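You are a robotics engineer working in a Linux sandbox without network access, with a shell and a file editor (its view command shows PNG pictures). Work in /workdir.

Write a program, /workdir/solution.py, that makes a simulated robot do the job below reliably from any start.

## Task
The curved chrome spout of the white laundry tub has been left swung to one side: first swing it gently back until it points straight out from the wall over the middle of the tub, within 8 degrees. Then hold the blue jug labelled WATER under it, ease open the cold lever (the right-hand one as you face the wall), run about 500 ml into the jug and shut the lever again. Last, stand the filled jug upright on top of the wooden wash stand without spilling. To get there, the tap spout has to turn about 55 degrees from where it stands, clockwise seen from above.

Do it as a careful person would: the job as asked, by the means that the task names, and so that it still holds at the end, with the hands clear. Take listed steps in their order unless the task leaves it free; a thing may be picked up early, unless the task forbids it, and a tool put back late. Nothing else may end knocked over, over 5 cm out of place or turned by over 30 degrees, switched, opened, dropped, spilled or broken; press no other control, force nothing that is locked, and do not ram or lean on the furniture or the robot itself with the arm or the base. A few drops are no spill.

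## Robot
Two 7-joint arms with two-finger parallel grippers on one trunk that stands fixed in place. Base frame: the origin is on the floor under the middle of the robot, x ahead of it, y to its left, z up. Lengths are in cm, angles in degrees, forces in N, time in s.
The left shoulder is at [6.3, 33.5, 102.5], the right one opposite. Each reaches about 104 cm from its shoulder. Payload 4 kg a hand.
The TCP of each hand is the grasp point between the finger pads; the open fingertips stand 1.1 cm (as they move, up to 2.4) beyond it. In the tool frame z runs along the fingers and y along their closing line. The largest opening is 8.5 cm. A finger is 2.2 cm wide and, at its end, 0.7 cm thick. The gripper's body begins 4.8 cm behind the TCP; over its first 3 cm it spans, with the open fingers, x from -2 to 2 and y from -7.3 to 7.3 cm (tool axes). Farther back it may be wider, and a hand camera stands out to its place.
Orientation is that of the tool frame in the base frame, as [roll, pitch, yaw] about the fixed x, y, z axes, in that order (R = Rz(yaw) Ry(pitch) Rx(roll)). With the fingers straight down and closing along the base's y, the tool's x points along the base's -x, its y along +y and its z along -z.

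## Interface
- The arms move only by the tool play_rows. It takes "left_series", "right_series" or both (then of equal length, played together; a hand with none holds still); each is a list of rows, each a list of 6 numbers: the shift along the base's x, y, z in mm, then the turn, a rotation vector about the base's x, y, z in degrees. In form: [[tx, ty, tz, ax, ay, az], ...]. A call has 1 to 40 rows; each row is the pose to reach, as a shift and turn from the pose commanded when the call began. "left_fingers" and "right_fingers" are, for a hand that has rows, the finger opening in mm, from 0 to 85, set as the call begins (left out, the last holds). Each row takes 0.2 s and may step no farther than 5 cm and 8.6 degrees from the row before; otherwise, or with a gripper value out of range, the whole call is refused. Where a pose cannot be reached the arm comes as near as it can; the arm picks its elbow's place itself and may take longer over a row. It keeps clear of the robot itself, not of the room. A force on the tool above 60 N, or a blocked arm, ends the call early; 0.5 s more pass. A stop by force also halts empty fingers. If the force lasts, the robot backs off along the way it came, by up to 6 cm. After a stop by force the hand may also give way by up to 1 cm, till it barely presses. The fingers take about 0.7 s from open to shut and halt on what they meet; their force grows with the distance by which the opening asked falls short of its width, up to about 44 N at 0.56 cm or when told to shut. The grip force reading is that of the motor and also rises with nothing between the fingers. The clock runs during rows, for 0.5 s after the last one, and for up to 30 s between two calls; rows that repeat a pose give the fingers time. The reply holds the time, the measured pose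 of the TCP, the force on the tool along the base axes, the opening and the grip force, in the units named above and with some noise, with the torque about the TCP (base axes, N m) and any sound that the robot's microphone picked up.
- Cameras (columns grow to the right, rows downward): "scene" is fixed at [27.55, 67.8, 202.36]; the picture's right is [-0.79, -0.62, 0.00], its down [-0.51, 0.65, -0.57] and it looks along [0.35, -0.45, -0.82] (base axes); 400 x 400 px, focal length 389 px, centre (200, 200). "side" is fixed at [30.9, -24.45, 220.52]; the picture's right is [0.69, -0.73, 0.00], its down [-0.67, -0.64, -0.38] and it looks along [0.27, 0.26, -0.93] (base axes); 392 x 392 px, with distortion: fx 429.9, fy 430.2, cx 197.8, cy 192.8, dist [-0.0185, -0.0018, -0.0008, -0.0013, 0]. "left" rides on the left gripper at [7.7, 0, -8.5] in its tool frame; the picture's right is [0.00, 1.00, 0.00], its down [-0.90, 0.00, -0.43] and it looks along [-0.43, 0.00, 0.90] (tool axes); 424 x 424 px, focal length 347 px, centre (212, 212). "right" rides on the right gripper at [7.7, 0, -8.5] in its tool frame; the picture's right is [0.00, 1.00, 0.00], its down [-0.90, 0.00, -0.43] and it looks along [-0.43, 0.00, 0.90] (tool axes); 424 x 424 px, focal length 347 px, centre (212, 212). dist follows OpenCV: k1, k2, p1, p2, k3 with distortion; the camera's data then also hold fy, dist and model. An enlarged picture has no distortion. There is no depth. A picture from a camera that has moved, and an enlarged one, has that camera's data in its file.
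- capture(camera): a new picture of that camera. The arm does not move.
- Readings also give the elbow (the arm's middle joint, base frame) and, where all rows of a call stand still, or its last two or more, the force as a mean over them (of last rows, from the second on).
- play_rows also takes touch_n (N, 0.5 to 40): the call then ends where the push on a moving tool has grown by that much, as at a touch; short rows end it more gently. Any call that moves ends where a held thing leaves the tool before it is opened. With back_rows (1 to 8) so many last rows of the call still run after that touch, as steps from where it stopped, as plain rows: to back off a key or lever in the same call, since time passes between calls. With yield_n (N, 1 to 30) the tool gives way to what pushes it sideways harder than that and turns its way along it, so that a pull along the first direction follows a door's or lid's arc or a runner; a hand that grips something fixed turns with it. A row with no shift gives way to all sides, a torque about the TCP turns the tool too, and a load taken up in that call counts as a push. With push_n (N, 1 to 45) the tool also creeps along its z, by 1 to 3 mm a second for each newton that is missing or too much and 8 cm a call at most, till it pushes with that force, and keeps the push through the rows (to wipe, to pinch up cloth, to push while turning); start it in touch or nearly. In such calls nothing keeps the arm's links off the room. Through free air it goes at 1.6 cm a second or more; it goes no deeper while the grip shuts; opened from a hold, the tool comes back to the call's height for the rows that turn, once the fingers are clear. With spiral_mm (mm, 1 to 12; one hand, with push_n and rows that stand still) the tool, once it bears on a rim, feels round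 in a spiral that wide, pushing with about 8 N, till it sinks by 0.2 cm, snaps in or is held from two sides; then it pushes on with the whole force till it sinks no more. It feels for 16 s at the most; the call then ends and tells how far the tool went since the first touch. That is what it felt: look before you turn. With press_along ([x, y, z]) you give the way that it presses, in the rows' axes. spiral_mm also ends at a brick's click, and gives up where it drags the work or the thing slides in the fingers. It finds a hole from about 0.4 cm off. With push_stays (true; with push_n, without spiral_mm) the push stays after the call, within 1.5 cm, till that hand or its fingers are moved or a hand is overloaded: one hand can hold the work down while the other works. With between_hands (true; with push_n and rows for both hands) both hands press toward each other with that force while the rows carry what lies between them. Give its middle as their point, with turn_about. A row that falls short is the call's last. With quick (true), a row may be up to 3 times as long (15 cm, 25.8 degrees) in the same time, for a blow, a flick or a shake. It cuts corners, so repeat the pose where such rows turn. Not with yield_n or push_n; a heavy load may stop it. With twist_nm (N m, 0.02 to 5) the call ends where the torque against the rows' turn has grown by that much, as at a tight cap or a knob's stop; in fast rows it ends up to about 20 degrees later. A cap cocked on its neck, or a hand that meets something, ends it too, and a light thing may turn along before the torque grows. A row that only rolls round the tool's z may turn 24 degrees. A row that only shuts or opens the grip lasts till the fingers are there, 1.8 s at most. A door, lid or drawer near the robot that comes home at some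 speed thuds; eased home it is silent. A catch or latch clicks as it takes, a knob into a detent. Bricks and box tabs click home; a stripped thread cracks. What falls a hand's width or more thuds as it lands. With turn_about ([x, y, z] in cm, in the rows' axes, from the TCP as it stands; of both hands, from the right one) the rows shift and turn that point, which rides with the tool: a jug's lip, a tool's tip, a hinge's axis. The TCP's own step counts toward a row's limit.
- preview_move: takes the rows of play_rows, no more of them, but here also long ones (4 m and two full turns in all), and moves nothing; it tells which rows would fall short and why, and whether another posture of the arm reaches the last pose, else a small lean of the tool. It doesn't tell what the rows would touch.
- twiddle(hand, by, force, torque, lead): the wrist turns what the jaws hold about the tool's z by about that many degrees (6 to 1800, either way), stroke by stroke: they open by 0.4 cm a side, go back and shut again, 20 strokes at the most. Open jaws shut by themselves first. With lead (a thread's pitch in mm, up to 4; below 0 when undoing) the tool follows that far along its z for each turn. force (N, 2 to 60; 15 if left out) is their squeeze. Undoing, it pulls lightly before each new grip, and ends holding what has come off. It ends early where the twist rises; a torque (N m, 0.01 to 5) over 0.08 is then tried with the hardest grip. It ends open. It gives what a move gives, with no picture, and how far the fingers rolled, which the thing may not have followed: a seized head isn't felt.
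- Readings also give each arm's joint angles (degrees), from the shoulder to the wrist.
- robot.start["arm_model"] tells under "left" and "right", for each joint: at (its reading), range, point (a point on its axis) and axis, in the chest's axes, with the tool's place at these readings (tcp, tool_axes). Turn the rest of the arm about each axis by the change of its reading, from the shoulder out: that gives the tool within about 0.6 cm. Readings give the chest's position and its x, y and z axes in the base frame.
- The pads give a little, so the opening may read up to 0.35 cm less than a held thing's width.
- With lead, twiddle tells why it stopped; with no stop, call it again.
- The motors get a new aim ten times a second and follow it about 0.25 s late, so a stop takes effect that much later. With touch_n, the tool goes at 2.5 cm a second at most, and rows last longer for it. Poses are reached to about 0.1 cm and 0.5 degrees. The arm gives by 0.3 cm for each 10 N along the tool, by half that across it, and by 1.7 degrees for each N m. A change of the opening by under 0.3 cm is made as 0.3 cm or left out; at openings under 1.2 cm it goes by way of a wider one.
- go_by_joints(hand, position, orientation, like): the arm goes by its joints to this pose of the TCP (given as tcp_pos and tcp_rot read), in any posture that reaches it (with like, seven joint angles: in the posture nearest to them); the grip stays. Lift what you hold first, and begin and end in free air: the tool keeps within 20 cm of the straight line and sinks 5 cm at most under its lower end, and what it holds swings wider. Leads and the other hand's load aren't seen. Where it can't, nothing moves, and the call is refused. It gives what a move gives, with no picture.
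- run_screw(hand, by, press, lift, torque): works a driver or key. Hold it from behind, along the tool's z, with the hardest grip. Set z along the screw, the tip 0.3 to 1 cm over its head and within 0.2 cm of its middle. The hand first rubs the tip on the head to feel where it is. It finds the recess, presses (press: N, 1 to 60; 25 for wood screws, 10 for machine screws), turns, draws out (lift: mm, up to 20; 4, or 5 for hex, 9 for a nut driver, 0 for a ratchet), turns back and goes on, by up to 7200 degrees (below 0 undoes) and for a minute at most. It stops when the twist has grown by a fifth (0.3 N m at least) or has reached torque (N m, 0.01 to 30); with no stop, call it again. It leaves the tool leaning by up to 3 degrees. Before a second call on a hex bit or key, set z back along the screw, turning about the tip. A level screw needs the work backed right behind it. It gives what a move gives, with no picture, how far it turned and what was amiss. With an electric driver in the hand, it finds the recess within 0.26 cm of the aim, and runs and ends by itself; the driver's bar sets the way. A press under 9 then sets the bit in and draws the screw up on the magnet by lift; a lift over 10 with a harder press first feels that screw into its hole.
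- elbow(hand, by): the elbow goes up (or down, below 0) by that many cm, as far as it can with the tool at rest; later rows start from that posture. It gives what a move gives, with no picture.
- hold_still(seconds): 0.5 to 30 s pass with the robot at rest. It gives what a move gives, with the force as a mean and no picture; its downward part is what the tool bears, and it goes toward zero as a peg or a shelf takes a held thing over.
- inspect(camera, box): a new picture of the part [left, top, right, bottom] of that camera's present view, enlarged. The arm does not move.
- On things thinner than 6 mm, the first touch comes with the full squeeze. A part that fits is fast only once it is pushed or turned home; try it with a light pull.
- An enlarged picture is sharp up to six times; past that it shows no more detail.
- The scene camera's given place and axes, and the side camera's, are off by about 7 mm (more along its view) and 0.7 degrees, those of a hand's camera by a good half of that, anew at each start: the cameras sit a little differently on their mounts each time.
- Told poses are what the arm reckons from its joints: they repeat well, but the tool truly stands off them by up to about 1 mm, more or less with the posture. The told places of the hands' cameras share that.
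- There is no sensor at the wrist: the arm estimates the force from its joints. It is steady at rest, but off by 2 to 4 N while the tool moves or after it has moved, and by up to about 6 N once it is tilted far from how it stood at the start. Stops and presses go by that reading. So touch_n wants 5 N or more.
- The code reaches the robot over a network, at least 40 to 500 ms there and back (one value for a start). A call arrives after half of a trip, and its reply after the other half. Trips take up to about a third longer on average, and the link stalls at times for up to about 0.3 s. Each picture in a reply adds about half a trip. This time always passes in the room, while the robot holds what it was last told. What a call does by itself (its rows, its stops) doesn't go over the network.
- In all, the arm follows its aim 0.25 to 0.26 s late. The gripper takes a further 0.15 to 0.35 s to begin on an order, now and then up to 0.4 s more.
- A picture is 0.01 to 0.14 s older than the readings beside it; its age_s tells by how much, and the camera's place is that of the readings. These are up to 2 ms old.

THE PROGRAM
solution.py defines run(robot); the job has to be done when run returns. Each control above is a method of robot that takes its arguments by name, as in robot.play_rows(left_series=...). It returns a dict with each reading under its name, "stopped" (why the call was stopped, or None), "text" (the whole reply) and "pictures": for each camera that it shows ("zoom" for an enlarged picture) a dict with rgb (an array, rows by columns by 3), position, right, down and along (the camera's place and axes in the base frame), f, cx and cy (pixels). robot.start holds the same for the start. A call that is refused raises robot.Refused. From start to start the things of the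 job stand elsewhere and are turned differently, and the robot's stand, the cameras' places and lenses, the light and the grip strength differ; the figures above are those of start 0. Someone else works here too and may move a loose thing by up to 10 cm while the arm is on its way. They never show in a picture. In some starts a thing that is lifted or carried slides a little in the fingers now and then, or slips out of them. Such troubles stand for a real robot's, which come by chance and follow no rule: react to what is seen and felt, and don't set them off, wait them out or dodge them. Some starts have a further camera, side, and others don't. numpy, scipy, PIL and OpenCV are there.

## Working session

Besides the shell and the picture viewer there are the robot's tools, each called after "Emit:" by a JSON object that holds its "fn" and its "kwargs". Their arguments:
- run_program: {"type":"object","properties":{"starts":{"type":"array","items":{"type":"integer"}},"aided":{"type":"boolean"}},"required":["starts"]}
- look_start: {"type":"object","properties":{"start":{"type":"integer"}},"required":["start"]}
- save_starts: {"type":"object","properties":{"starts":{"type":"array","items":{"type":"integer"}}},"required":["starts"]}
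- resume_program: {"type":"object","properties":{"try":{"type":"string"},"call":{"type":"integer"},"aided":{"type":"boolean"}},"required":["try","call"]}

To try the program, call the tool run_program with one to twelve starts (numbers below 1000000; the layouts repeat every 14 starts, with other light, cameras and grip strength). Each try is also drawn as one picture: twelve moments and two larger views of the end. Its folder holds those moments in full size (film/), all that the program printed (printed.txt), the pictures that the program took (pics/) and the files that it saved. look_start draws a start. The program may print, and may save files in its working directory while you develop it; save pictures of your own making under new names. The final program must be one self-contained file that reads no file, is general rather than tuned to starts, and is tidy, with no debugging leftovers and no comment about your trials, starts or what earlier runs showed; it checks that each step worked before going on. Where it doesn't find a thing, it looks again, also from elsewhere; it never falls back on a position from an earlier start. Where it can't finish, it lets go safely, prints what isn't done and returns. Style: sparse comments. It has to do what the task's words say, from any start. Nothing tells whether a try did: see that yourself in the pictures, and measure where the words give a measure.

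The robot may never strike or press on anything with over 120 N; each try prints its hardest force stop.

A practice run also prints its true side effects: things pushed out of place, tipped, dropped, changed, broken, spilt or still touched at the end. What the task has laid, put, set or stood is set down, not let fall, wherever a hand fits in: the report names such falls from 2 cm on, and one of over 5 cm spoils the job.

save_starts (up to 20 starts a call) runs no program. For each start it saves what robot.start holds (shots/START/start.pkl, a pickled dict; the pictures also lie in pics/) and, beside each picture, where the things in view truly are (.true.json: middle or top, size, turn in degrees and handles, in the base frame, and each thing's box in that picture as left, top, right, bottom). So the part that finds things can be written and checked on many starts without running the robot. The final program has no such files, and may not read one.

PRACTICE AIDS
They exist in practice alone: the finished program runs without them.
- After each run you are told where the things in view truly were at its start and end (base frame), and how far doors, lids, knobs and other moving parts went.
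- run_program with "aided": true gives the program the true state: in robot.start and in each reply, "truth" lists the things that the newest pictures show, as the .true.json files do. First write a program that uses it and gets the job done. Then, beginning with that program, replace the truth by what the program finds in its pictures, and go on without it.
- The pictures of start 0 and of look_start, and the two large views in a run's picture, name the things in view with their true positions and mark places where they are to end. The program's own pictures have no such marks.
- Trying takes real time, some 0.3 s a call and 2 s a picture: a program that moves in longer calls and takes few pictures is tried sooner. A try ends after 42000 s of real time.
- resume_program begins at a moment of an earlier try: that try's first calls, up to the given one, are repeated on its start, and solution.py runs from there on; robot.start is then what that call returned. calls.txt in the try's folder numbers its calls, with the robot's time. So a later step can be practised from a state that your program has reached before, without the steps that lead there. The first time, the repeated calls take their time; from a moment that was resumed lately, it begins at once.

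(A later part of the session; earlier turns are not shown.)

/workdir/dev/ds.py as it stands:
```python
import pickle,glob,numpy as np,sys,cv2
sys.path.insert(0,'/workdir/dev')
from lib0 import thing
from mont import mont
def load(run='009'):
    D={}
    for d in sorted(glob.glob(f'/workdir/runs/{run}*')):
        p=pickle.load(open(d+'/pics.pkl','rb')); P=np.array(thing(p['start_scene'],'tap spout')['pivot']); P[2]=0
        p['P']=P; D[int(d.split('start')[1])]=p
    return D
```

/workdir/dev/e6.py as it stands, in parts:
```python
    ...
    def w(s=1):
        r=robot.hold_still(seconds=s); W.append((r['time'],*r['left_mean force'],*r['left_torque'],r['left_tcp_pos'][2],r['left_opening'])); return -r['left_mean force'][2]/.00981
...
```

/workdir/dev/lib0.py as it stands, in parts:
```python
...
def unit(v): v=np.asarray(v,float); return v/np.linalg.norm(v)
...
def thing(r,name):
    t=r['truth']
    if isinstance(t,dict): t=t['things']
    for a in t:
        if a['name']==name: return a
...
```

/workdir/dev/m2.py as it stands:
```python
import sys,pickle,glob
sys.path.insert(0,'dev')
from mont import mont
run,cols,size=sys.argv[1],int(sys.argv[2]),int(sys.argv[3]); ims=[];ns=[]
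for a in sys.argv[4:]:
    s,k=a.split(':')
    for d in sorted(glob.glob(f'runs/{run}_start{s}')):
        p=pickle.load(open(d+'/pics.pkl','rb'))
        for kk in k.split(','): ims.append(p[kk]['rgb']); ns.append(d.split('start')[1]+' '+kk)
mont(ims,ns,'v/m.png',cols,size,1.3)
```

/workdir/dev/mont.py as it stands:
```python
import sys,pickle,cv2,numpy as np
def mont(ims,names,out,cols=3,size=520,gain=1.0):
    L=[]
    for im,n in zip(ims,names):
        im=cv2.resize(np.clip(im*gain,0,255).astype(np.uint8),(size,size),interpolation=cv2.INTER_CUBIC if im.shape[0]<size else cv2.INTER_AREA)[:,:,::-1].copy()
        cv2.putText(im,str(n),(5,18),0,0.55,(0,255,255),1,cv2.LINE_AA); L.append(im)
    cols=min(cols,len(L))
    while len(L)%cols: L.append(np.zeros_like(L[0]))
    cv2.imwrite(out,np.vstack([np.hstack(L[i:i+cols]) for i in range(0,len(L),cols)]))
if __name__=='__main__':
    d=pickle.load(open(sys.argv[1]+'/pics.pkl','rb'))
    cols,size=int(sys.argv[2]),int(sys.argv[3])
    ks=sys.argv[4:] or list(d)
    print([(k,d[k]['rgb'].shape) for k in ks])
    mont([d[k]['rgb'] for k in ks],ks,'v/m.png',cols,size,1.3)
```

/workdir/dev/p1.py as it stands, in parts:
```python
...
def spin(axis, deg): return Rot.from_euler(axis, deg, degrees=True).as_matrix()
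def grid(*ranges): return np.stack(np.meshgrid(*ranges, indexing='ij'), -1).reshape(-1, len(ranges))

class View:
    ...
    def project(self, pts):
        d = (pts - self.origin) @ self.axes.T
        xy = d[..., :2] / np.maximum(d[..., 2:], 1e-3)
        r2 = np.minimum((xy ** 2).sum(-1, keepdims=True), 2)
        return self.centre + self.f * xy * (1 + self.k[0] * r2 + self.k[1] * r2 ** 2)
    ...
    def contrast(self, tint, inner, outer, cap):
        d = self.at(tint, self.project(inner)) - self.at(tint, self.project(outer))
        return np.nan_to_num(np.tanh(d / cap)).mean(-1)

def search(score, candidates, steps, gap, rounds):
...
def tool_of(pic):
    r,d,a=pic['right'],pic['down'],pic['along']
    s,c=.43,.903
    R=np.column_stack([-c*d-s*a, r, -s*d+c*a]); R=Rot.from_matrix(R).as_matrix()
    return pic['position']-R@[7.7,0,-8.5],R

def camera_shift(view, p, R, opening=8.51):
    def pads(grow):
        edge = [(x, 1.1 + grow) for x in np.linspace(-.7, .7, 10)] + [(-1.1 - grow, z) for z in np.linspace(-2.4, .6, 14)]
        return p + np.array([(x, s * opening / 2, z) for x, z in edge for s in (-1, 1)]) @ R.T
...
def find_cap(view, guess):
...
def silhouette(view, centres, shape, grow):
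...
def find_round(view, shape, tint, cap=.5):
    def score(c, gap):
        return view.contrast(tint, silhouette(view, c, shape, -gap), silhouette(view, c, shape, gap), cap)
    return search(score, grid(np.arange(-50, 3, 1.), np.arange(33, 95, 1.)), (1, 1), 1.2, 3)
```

View /workdir/v/m.png

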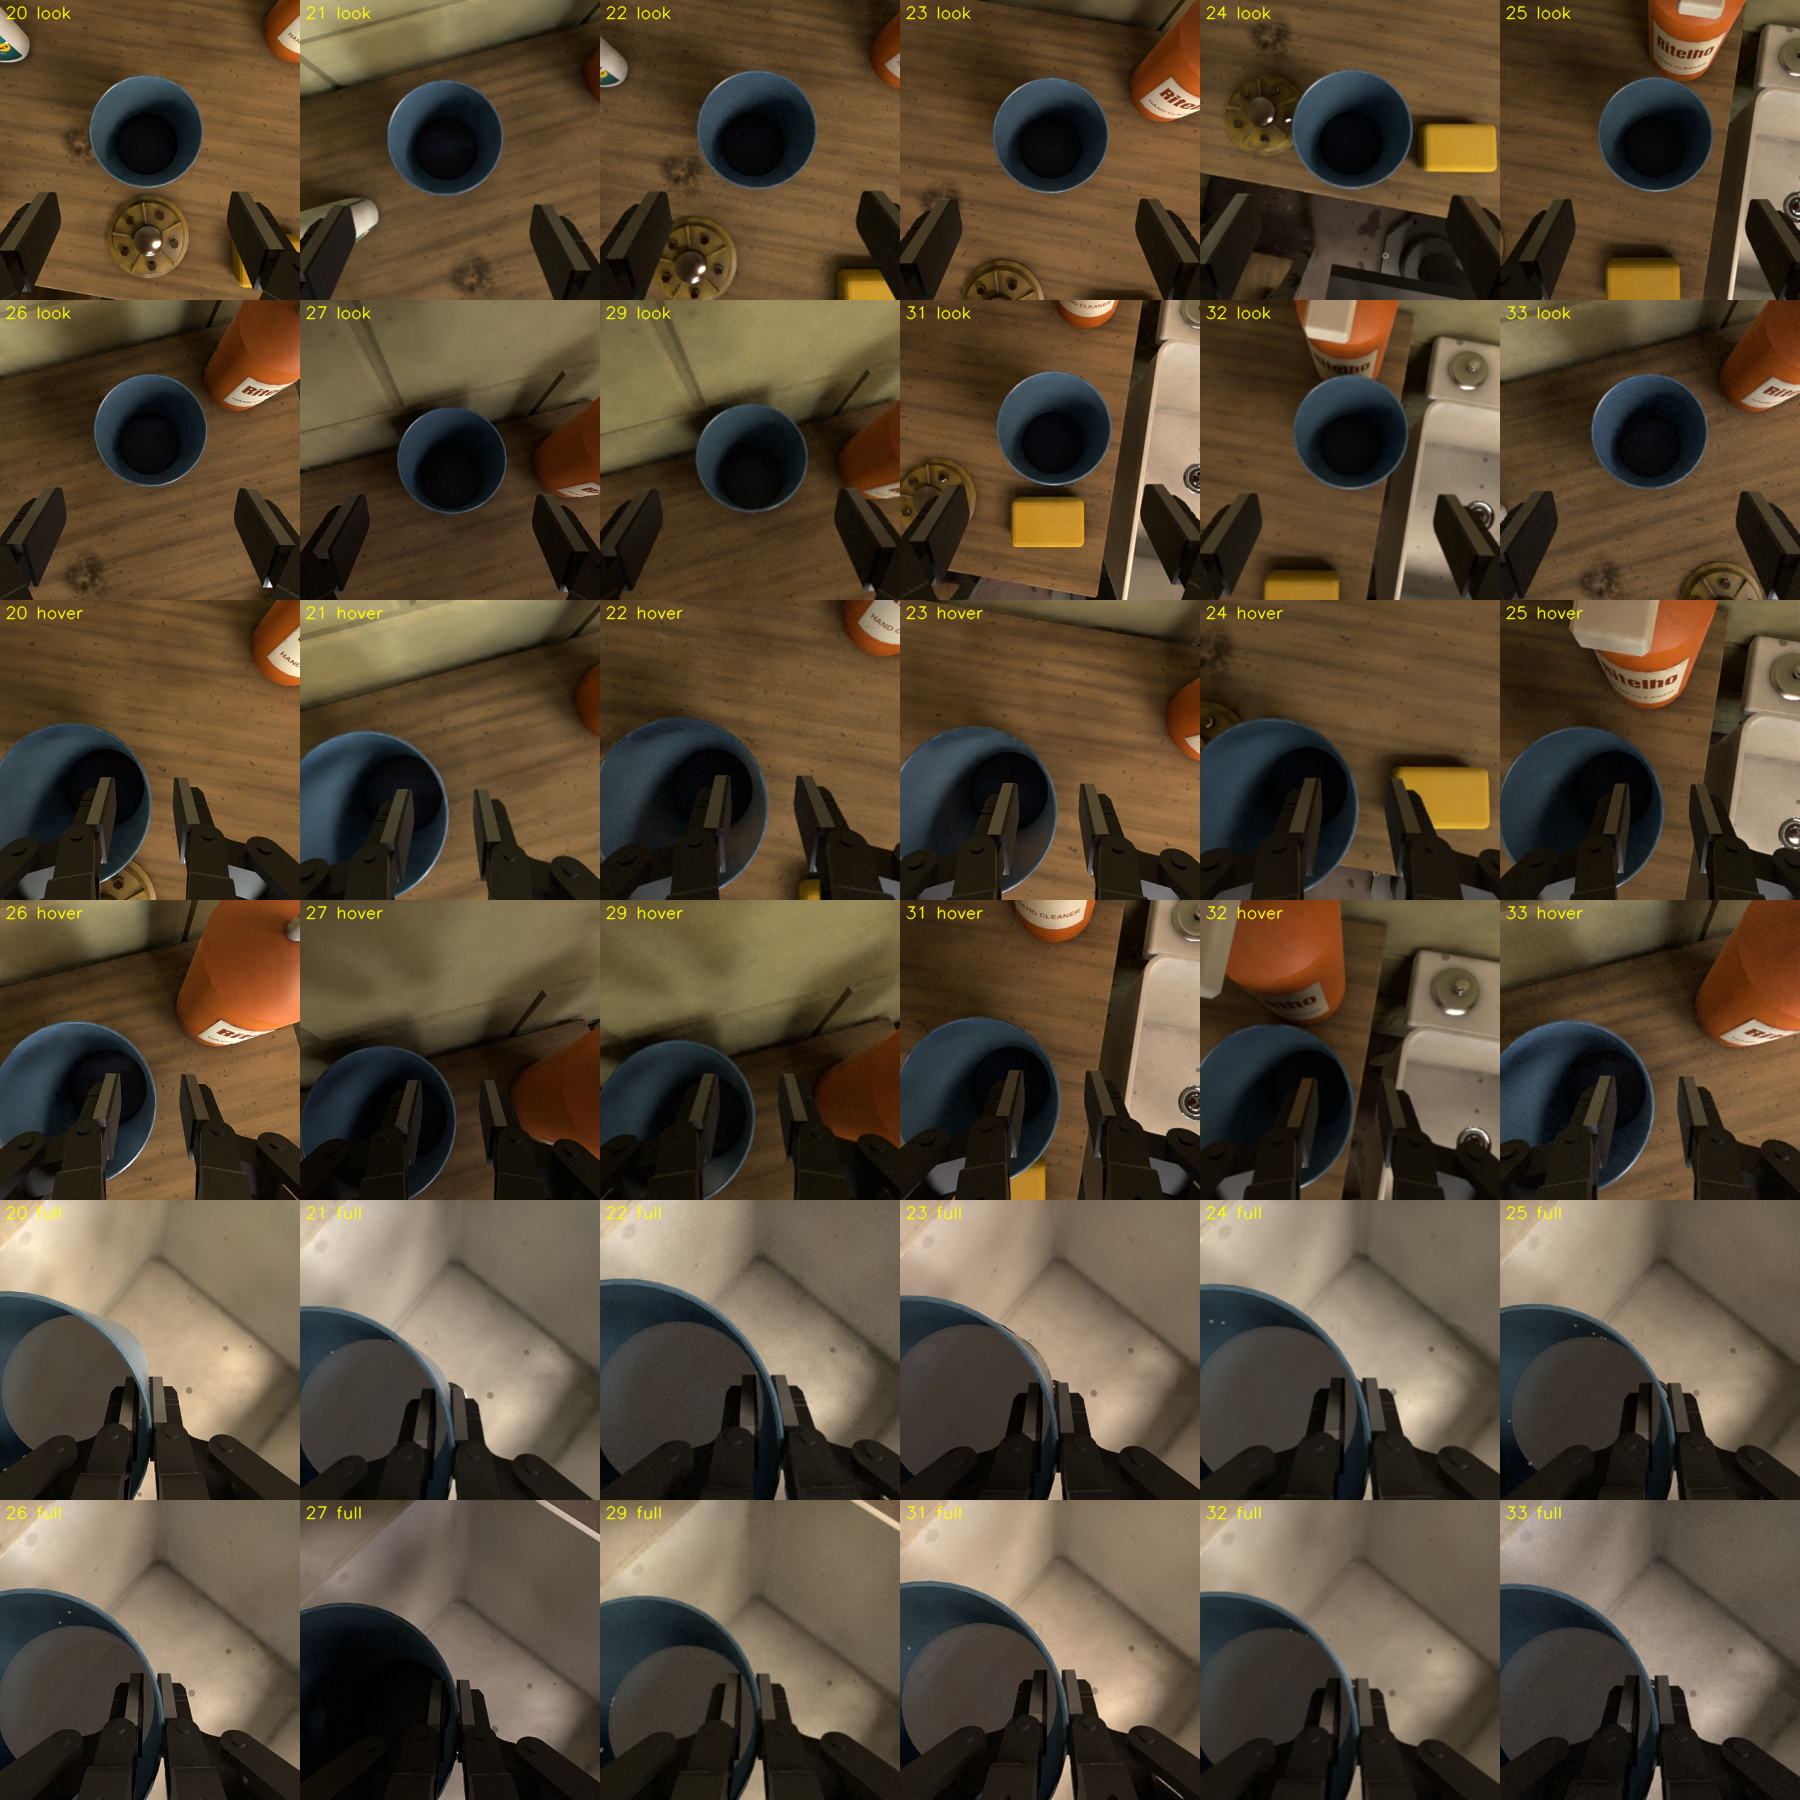

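```bash
cd /workdir; cat > dev/t6.py <<'E'
from ds import *
from p1 import *
np.set_printoptions(suppress=True,linewidth=200)
D=load()
def V(p,k,sh=(0,0,0),hand=None):
    v=View(p[k],p[k].get('cam') in('left','right') if hand is None else hand,sh); v.origin-=p['P']; return v
def circle(view,tint,r,cands,steps,arc,cap=.5,gap=.5):
    def score(c,gap):
        ring=np.c_[np.cos(arc),np.sin(arc),0*arc]
        return view.contrast(tint,c[:,None]+(r-gap)*ring,c[:,None]+(r+gap)*ring,cap)
    return search(score,cands,steps,gap,3)
if __name__=='__main__':
  for s,p in D.items():
    out=[]; S=[camera_shift(View(p[k]),*tool_of(p[k])) for k in ('l0','survey','look','end')]
    print(s,*[f"{x.round(2)} {v:.2f}" for x,v in S])
    sh=np.median([x for x,v in S],0)
    for k in ('survey','look','hover','end'):
        J=np.array(thing(p[k],'water jug')['centre'])-p['P']
        c,v=find_round(V(p,k,sh),(5.,5.25,14),(-1,0,1)); out.append(f"{k} {(c-J[:2]).round(2)} {v:.2f}")
    J=np.array(thing(p['look'],'water jug')['centre'])-p['P']+[0,0,7]
    c,v=circle(V(p,'look',sh),(-1,0,1),5.25,J+grid(*[np.arange(-2,2,.3)]*3),[.3]*3,np.linspace(0,6.28,60))
    print('    ',*out,(c-J).round(2),round(v,2),sep=' | ')
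E
python dev/t6.py; python dev/m2.py 009 4 420 '2[0-3]:end' '2[0-3]:send' '2[0-3]:down' 
```

```text
20 [ 0.29  0.14 -0.34] 0.42 [ 0.29 -0.01 -0.3 ] 0.52 [ 0.3   0.14 -0.26] 0.47 [0.41 0.19 0.01] 0.31
     | survey [0.58 0.27] 0.67 | look [-0.05  0.02] 0.54 | hover [ 0.2  -0.23] 0.78 | end [0.   0.12] 0.81 | [-0.12 -0.01  1.04] | 0.92
21 [ 0.31 -0.36  0.14] 0.42 [ 0.34 -0.46  0.21] 0.43 [ 0.34 -0.49  0.21] 0.44 [ 0.32 -0.36  0.17] 0.38
     | survey [-0.27  0.45] 0.86 | look [-0.27  0.2 ] 0.47 | hover [-0.02 -0.05] 0.71 | end [-0.12  0.25] 0.75 | [-0.16  0.21  0.96] | 0.9
22 [-0.69  0.49  0.56] 0.26 [-0.76  0.24  0.66] 0.28 [-0.65  0.39  0.95] 0.46 [-0.66  0.39  0.91] 0.48
     | survey [0.   0.27] 0.81 | look [-0.62  0.27] 0.51 | hover [ 0.45 -0.62] 0.45 | end [-0.08  0.08] 0.71 | [-0.27  0.06  1.11] | 0.91
23 [ 0.06 -0.14  0.16] 0.57 [ 0.06 -0.14  0.16] 0.55 [ 0.06 -0.06  0.19] 0.45 [ 0.06 -0.06  0.19] 0.44
     | survey [ 0.03 -0.08] 0.89 | look [-0.22 -0.2 ] 0.47 | hover [ 0.15 -0.4 ] 0.76 | end [-0.22 -0.15] 0.86 | [-0.31 -0.16  1.04] | 0.92
24 [-0.15  0.65 -0.04] 0.25 [-0.8  -0.38 -0.74] 0.33 [-0.45  0.04  0.26] 0.19 [-0.16  0.14  0.86] 0.52
     | survey [0.12 0.05] 0.65 | look [-0.62  0.05] 0.48 | hover [ 0.25 -0.2 ] 0.69 | end [0.03 0.52] 0.44 | [-0.12  0.06  1.94] | 0.89
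25 [-0.52 -0.16 -0.09] 0.41 [-0.51 -0.19 -0.05] 0.47 [-0.51 -0.16 -0.03] 0.56 [-0.51 -0.26 -0.04] 0.53
     | survey [ 0.2  -0.08] 0.83 | look [-0.05  0.05] 0.55 | hover [ 0.2  -0.33] 0.77 | end [-0.12  0.02] 0.85 | [-0.12  0.02  1.11] | 0.92
26 [-0.    0.26 -0.06] 0.40 [-0.03  0.11 -0.18] 0.41 [0.04 0.24 0.04] 0.33 [-0.    0.24 -0.06] 0.42
     | survey [-0.02  0.02] 0.90 | look [-0.27  0.02] 0.53 | hover [ 0.1  -0.35] 0.78 | end [-0.17  0.05] 0.87 | [-0.2   0.06  0.66] | 0.92
27 [-0.05 -0.01 -0.6 ] 0.43 [-0.04 -0.16 -0.46] 0.48 [-0.05 -0.29 -0.53] 0.39 [-0.04 -0.15 -0.46] 0.48
     | survey [-0.25 -0.2 ] 0.87 | look [-0.5  -0.08] 0.84 | hover [ 0.   -0.58] 0.65 | end [-0.2  -0.02] 0.91 | [-0.35 -0.05  0.89] | 0.86
29 [0.06 0.21 0.12] 0.52 [0.06 0.16 0.15] 0.46 [0.06 0.21 0.11] 0.46 [0.05 0.16 0.14] 0.45
     | survey [-0.02  0.12] 0.83 | look [-0.15  0.  ] 0.86 | hover [-0.02 -0.62] 0.67 | end [-0.2  0. ] 0.74 | [-0.31  0.1   1.26] | 0.86
31 [-0.26  0.44  0.24] 0.30 [-0.24  0.31  0.07] 0.39 [-0.21  0.46  0.24] 0.37 [-0.23  0.44  0.24] 0.36
     | survey [ 0.15 -0.08] 0.66 | look [-0.22 -0.08] 0.58 | hover [ 0.4  -0.45] 0.77 | end [-0.07 -0.2 ] 0.85 | [-0.24 -0.16  0.81] | 0.91
32 [ 0.11 -0.01  0.06] 0.43 [0.12 0.01 0.09] 0.50 [0.11 0.04 0.1 ] 0.57 [ 0.12 -0.    0.1 ] 0.48
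     | survey [ 0.15 -0.05] 0.76 | look [-0.22 -0.05] 0.51 | hover [ 0.15 -0.17] 0.78 | end [-0.1   0.02] 0.74 | [-0.2  -0.09  1.15] | 0.87
33 [0.15 0.21 0.56] 0.59 [0.15 0.22 0.46] 0.54 [0.15 0.21 0.55] 0.58 [0.15 0.19 0.54] 0.55
     | survey [-0.35 -0.15] 0.89 | look [-0.35  0.1 ] 0.54 | hover [ 0.15 -0.4 ] 0.77 | end [-0.22 -0.08] 0.82 | [-0.27  0.06  0.89] | 0.9
```

View /workdir/v/m.png

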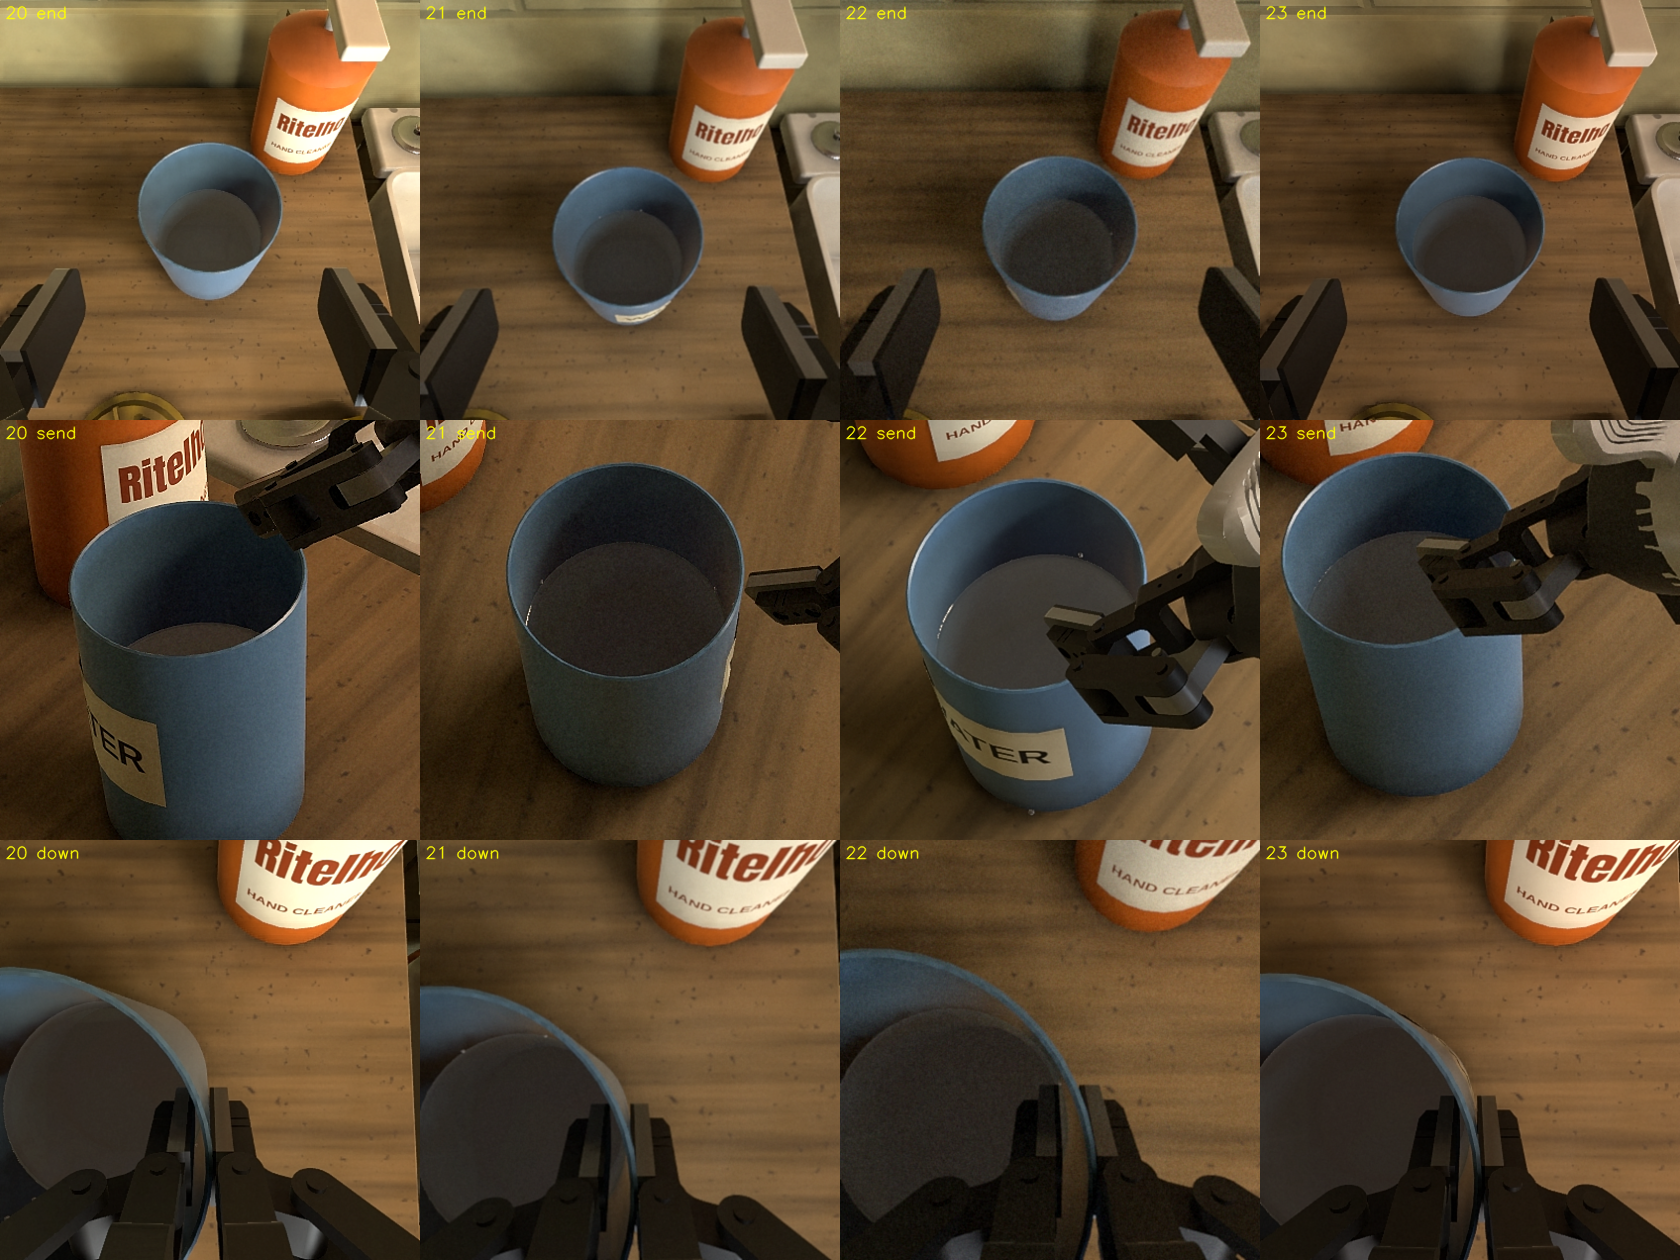

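```bash
cd /workdir; sed -i 's/(x, 1.1 + grow)/(x, 1.0 + grow)/; s/(-1.1 - grow, z)/(-0.95 - grow, z)/' dev/p1.py; cat > dev/t7.py <<'E'
from t6 import *
for s,p in D.items():
    J=np.array(thing(p['end'],'water jug')['centre'])-p['P']
    v=V(p,'send')
    c,_=search(lambda c,g:v.contrast((-1,0,1),silhouette(v,c,(5,5.5,14),-g),silhouette(v,c,(5,5.5,14),g),1),J[:2]+grid(*[np.arange(-5,5,.4)]*2),(.4,.4),.6,4)
    best=max((search(lambda c,g:v.contrast((-1,0,1),silhouette(v,c,(f,t,14),-g),silhouette(v,c,(f,t,14),g),1),c[None],(.1,.1),.2,2)[1],f,t) for f in np.arange(4.6,5.4,.1) for t in (5.4,5.45,5.5,5.55))
    to=c-v.origin[:2]; a=np.arctan2(to[1],to[0])+np.linspace(-.5,.5,40)
    hs=np.arange(3,10,.02)[:,None]
    def ring(h): r=4.8+.5*h/14; return np.stack([c[0]+r*np.cos(a),c[1]+r*np.sin(a),90+h+0*a],-1)
    sc=v.contrast((1,0,-1),ring(hs-.15),ring(hs+.15),1); h=hs[sc.argmax(),0]
    W=np.array(pickle.load(open(f'runs/009_start{s}/w.pkl','rb'))); ml=-W[:,3]/.00981; t=W[:,0]
    rate=np.median(np.diff(ml[2:-2])/np.diff(t[2:-2]))
    sh=np.median([camera_shift(View(p[k]),*tool_of(p[k]))[0] for k in ('l0','survey','look','end')],0)
    F=np.array(thing(p['full'],'water jug')['centre'])-p['P']
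    vf=V(p,'full',sh,False)
    cw,vw=circle(vf,(1,0,-1),5.03,F+grid(np.arange(-1.5,1.5,.2),np.arange(-1.5,1.5,.2),np.arange(-3,3,.2)),[.2]*3,np.radians(np.linspace(-70,80,40)),cap=.7,gap=.4)
    print(s,np.round(best,2),'level',round(h,2),round(sc.max(),2),'vol',round(np.pi*(4.8+.25*h/14)**2*(h-.3)),'weight',round(ml[-1]-ml[1]),'rate',rate.round(1),'rate*T',round(rate*(t[-3]-t[2]+5.5)),'inhand',round(cw[2]-F[2]+7,2),round(vw,2),(cw-F)[:2].round(2), np.diff(ml).round())
E
python dev/t7.py
```

```text
20 [0.44 4.9  5.4 ] level 6.62 0.42 vol 480 weight 518 rate 22.7 rate*T 487 inhand 5.72 0.3 [0.6 0.1] [-1. 96. 34. 41. 41. 40. 41. 42. 42. 40. 41. 65. -3.]
21 [0.51 5.   5.45] level 6.74 0.17 vol 490 weight 534 rate 23.1 rate*T 519 inhand 6.73 0.33 [0.18 0.2 ] [ 0. 92. 34. 40. 37. 36. 40. 39. 41. 42. 40. 41. 58. -3.]
22 [0.47 5.1  5.5 ] level 7.52 0.21 vol 552 weight 513 rate 22.9 rate*T 578 inhand 8.3 0.34 [0.05 0.02] [ 2.  7. 34. 33. 39. 37. 40. 37. 40. 38. 40. 35. 39. 40. 58. -1.]
23 [0.51 5.1  5.5 ] level 8.18 0.31 vol 606 weight 526 rate 22.2 rate*T 601 inhand 4.83 0.22 [1.38 0.42] [ 2. 39. 35.  5.  2. 35. 37. 38. 38. 43. 38. 40. 39. 37. 37. 64.  2.]
24 [0.45 5.   5.55] level 7.32 0.32 vol 536 weight 531 rate 22.7 rate*T 553 inhand 7.88 0.3 [0.17 0.02] [ 0. 30. 38. 41. 34. 23. 35. 36. 36. 37. 36. 34. 39. 38. 75.  2.]
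25 [0.49 5.2  5.55] level 6.7 0.23 vol 487 weight 471 rate 22.5 rate*T 504 inhand 7.17 0.46 [-0.05 -0.05] [ 1. 89. 44. 42. 38. 32. 36. 37. 37. 39. 40. 39.  1.  0.]
26 [0.46 5.   5.45] level 9.76 0.03 vol 735 weight 560 rate 22.1 rate*T 565 inhand 7.47 0.39 [ 0. -0.] [ 0. 34. 34. 43. 36. 35. 37. 36. 38. 41. 33. 35. 36. 42. 84.  0.]
27 [0.5  5.   5.45] level 3.24 0.02 vol 218 weight 7 rate 0.0 rate*T 0 inhand 6.43 0.1 [-1.25  0.32] [-1.  1. -2. -1.  3.  0.  0.  0.  0.  1.  0. -2.  0. -1.  0. -2. -2.  1.  0.  4.  1. -1.  2. -2.  1.  1.  5.  0. -3. -3. -1.  3. -2.  0.  1.  1. -1.  0. -2. -1.  2.  5.  1.]
29 [0.35 4.8  5.45] level 6.78 0.1 vol 493 weight 510 rate 21.0 rate*T 486 inhand 6.13 0.36 [0.42 0.22] [ 2. 51. 29. 30. 34. 32. 33. 55. 40. 42. 37. 34. 38. 59. -1.]
31 [0.46 5.   5.5 ] level 7.14 0.27 vol 522 weight 460 rate 22.4 rate*T 526 inhand 7.12 0.5 [ 0.07 -0.15] [-6. 61. 44. 41. 33. 36. 37. 40. 36. 44. 44. 45.  3. -2.]
32 [0.51 5.   5.55] level 7.44 0.23 vol 546 weight 473 rate 21.7 rate*T 557 inhand 7.73 0.29 [-0.02 -0.  ] [ 0. 13. 35. 36. 41. 33. 34. 31. 32. 34. 33. 35. 35. 38. 37.  9.  1.]
33 [0.5  5.1  5.55] level 7.08 0.33 vol 517 weight 528 rate 22.4 rate*T 538 inhand 7.23 0.33 [-0.08 -0.  ] [ 0. 50. 28. 33. 37. 35. 36. 35. 35. 35. 35. 37. 35. 35. 66.  0.]
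```

```bash
cd /workdir; cat > dev/t8.py <<'E'
from t6 import *
import glob
def streak(view,line,r):
    across = np.cross(np.gradient(line, axis=1), line - view.origin)
    across /= np.linalg.norm(across, axis=-1, keepdims=True)
    strip = view.at((.3, .3, .4), view.project(line[:, :, None] + across[:, :, None] * np.linspace(-1.15*r, 1.15*r, 16)[:, None]))
    return np.nan_to_num(np.tanh(abs(np.diff(strip[:, 1:] + strip[:, :-1], axis=2)) / .5)).mean((1, 2)), np.nan_to_num(np.diff(strip.mean(1),axis=1)**2).mean(1)
for s,p in D.items():
    sh=np.median([camera_shift(View(p[k]),*tool_of(p[k]))[0] for k in ('l0','survey','look','end')],0); out=[]
    for k in ('pre','held','lifted','f0','full','down'):
        t,R=p[k]['tcp']; t=t-p['P']; hd=np.degrees(np.arctan2(R[1,2],R[0,2])); th=thing(p[k],'water jug')
        F=np.array(th['centre'])-p['P']+[0,0,7]
        g=t-5.3*R[:,1]+[0,0,1]
        c,v=circle(V(p,k,sh,False),(-1,0,1),5.5,g+grid(np.arange(-2.4,2.5,.3),np.arange(-2.4,2.5,.3),np.arange(-4,2,.3)),[.3]*3,np.radians(hd+np.linspace(-110,5,40)),cap=.7,gap=.35)
        out.append(f"{(c-F).round(1)} {v:.2f} {th['tilt']}")
    print(s,*out,sep='|')
for s,p in D.items():
    sh=camera_shift(View(p['A']),*tool_of(p['A']))[0]; out=[]
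    for k in ('Lz','L2z'):
        v=V(p,k,sh,False); C=np.array([0,-7.3,91]); c,a=find_cap(v,C)
        if c is None: continue
        v.origin-=c-C
        ang=np.arange(-10,90,.25)
        line=np.array([0,-6.39,91])+(spin('y',-ang[:,None])@unit([0,-1,8]))[:,None]*np.linspace(2,8.2,30)[:,None]
        a1,a2=streak(v,line,.64)
        out.append(f"{(c-C).round(2)} {ang[a1.argmax()]} {a1.max():.2f} {ang[a2.argmax()]}")
    print(s,*out,thing(p['L2'],'cold tap')['now'] if thing(p['L2'],'cold tap') else None,sep=' | ')
E
python dev/t8.py
```

```text
20|[-0.  -0.1  0.2] 0.84 0|[-0.   0.1  0. ] 0.77 1|[-0.   0.1  0.2] 0.76 1|[-0.6  1.   0.4] 0.39 10|[-0.5  1.   0.3] 0.41 10|[-1.1  0.1  0.4] 0.61 10
21|[ 0.   0.1 -0.5] 0.67 0|[-0.   0.1 -0.1] 0.70 0|[ 0.   0.3 -0.3] 0.65 1|[ 0.2  0.3 -0.6] 0.49 1|[ 0.3  0.4 -0.4] 0.47 3|[-0.1  0.2 -0.2] 0.71 1
22|[ 0.  -0.   0.4] 0.86 0|[0.  0.1 0.2] 0.78 1|[-0.   0.2  0.4] 0.76 2|[0.1 0.2 0.2] 0.56 2|[0.2 0.3 0.2] 0.52 3|[-0.2  0.2  0.4] 0.77 2
23|[-0.1 -0.1  0. ] 0.84 0|[-0.1 -0.1 -0. ] 0.76 1|[-0.2  0.   0.2] 0.74 2|[-0.3  0.4 -0.7] 0.39 5|[-0.3  0.5 -0.2] 0.44 5|[-0.6  0.1  0.1] 0.70 4
24|[0.1 0.2 0.1] 0.81 0|[0.  0.2 0. ] 0.75 1|[0.1 0.3 0.2] 0.73 1|[0.3 0.3 0.2] 0.54 2|[0.3 0.3 0.1] 0.51 2|[0.  0.3 0.3] 0.74 1
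25|[0.  0.1 0.2] 0.85 0|[-0.1  0.2  0. ] 0.76 1|[-0.1  0.2 -0. ] 0.75 2|[ 0.2  0.3 -0.3] 0.50 2|[ 0.4  0.3 -0.7] 0.42 2|[-0.   0.2  0. ] 0.75 1
26|[ 0.  -0.1 -0.2] 0.86 0|[ 0.1  0.  -0.5] 0.77 1|[ 0.1  0.2 -0.4] 0.76 1|[ 0.  -0.  -0.4] 0.58 1|[ 0.1  0.1 -0.9] 0.47 2|[-0.6  0.1  0.1] 0.78 5
27|[ 0.  -0.1 -0.1] 0.80 0|[-0.1  0.   0.1] 0.66 1|[-0.2  0.2  0.4] 0.61 2|[ 0.2  0.1 -0.5] 0.52 2|[-0.1  0.5  0.2] 0.46 5|[ 0.1  0.6 -1.5] 0.54 6
29|[ 0.  -0.   0.1] 0.76 0|[-0.1  0.1  0.3] 0.62 0|[0.  0.2 0. ] 0.63 1|[ 0.3  0.1 -0.4] 0.48 2|[ 0.2  0.2 -0.1] 0.49 3|[-0.1  0.2  0.2] 0.73 1
31|[ 0.2 -0.1 -0.3] 0.83 0|[ 0.1  0.  -0. ] 0.79 1|[ 0.   0.1 -0.1] 0.77 2|[ 0.1 -0.  -0.2] 0.54 2|[ 0.5 -0.  -1.1] 0.39 2|[ 0.1  0.  -0. ] 0.77 1
32|[ 0.1  0.1 -0.6] 0.68 0|[0.  0.1 0. ] 0.76 1|[-0.   0.2  0.1] 0.76 1|[ 0.1  0.2 -0.8] 0.45 2|[ 0.2  0.3 -0.6] 0.44 3|[-0.   0.1 -0. ] 0.75 1
33|[ 0.1 -0.1 -0.3] 0.83 0|[ 0.  -0.1 -0.2] 0.77 0|[ 0.1  0.1 -0.3] 0.77 1|[ 0.   0.  -0.3] 0.55 1|[ 0.2  0.1 -0.5] 0.52 2|[ 0.   0.  -0.2] 0.76 1
20 | [-0.15 -0.18  0.  ] 40.5 0.62 42.75 | [-0.14 -0.21  0.  ] 29.0 0.61 0.0 | 0.1
21 | [0.25 0.28 0.  ] 28.75 0.63 0.75 | [0.23 0.29 0.  ] 0.5 0.63 0.75 | -0.0
22 | [0.25 0.12 0.  ] 31.75 0.62 0.25 | [0.26 0.14 0.  ] 31.75 0.59 0.5 | -0.0
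23 | [-0.06  0.07  0.  ] 30.0 0.55 34.75 | [-0.03  0.11  0.  ] 30.25 0.56 1.0 | -0.0
24 | [0.11 0.08 0.  ] 30.5 0.62 0.75 | [0.11 0.11 0.  ] 0.25 0.62 0.5 | 0.0
25 | [0.12 0.07 0.  ] 30.0 0.64 0.0 | [0.13 0.01 0.  ] 32.0 0.60 1.75 | 0.0
26 | [0.08 0.12 0.  ] 32.25 0.62 33.25 | [0.09 0.14 0.  ] 30.5 0.63 35.0 | 0.0
27 | [-0.4  -0.28  0.  ] 1.0 0.44 49.5 | [-0.01 -0.02  0.  ] -0.5 0.69 1.0 | -0.0
29 | [0.03 0.1  0.  ] 32.0 0.59 35.0 | [-0.04  0.04  0.  ] 30.75 0.60 2.25 | 0.1
31 | [0.   0.14 0.  ] 31.25 0.58 35.0 | [0.   0.14 0.  ] 31.0 0.59 1.25 | -0.0
32 | [0.45 0.61 0.  ] 42.75 0.63 44.25 | [0.2  0.35 0.  ] 30.75 0.62 0.75 | -0.0
33 | [-0.04 -0.08  0.  ] 28.75 0.66 0.25 | [-0.06 -0.11  0.  ] 30.5 0.65 3.0 | 0.6
```

```bash
cd /workdir; cat > dev/t9.py <<'E'
from t6 import *
from scipy import ndimage as ndi
xs,ys=np.arange(-52,8,.5),np.arange(28,88,.5)
pts=grid(xs,ys,[90.]).reshape(len(xs),len(ys),3)
ims=[];ns=[]
for s,p in D.items():
    for k in ('survey','sstand2'):
        v=V(p,k); uv=v.project(pts)
        col=np.stack([v.at(t,uv) for t in ((1,-1,0),(0,1,-1),(.33,.33,.33))],-1)
        seen=~np.isnan(col[...,0]); wood=np.nanmedian(col[20:100,20:100],(0,1))
        d=ndi.gaussian_filter(np.nan_to_num(col-wood),(1,1,0))/[.11,.22,.7]
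        bare=(np.linalg.norm(d,axis=-1)<1)&seen
        taken=ndi.binary_opening(~bare,np.ones((3,3)))
        im=cv2.remap(v.rgb,*np.float32(uv).transpose(2,0,1),cv2.INTER_LINEAR)*1.4
        m=im.copy(); m[~bare]=[0,255,0]; m[taken]=[255,0,255]
        ims+=[m[::-1,::-1]]; ns+=[f'{s} {k}']
mont(ims,ns,'v/m.png',6,280)
E
python dev/t9.py
```

```text
(no output)
```

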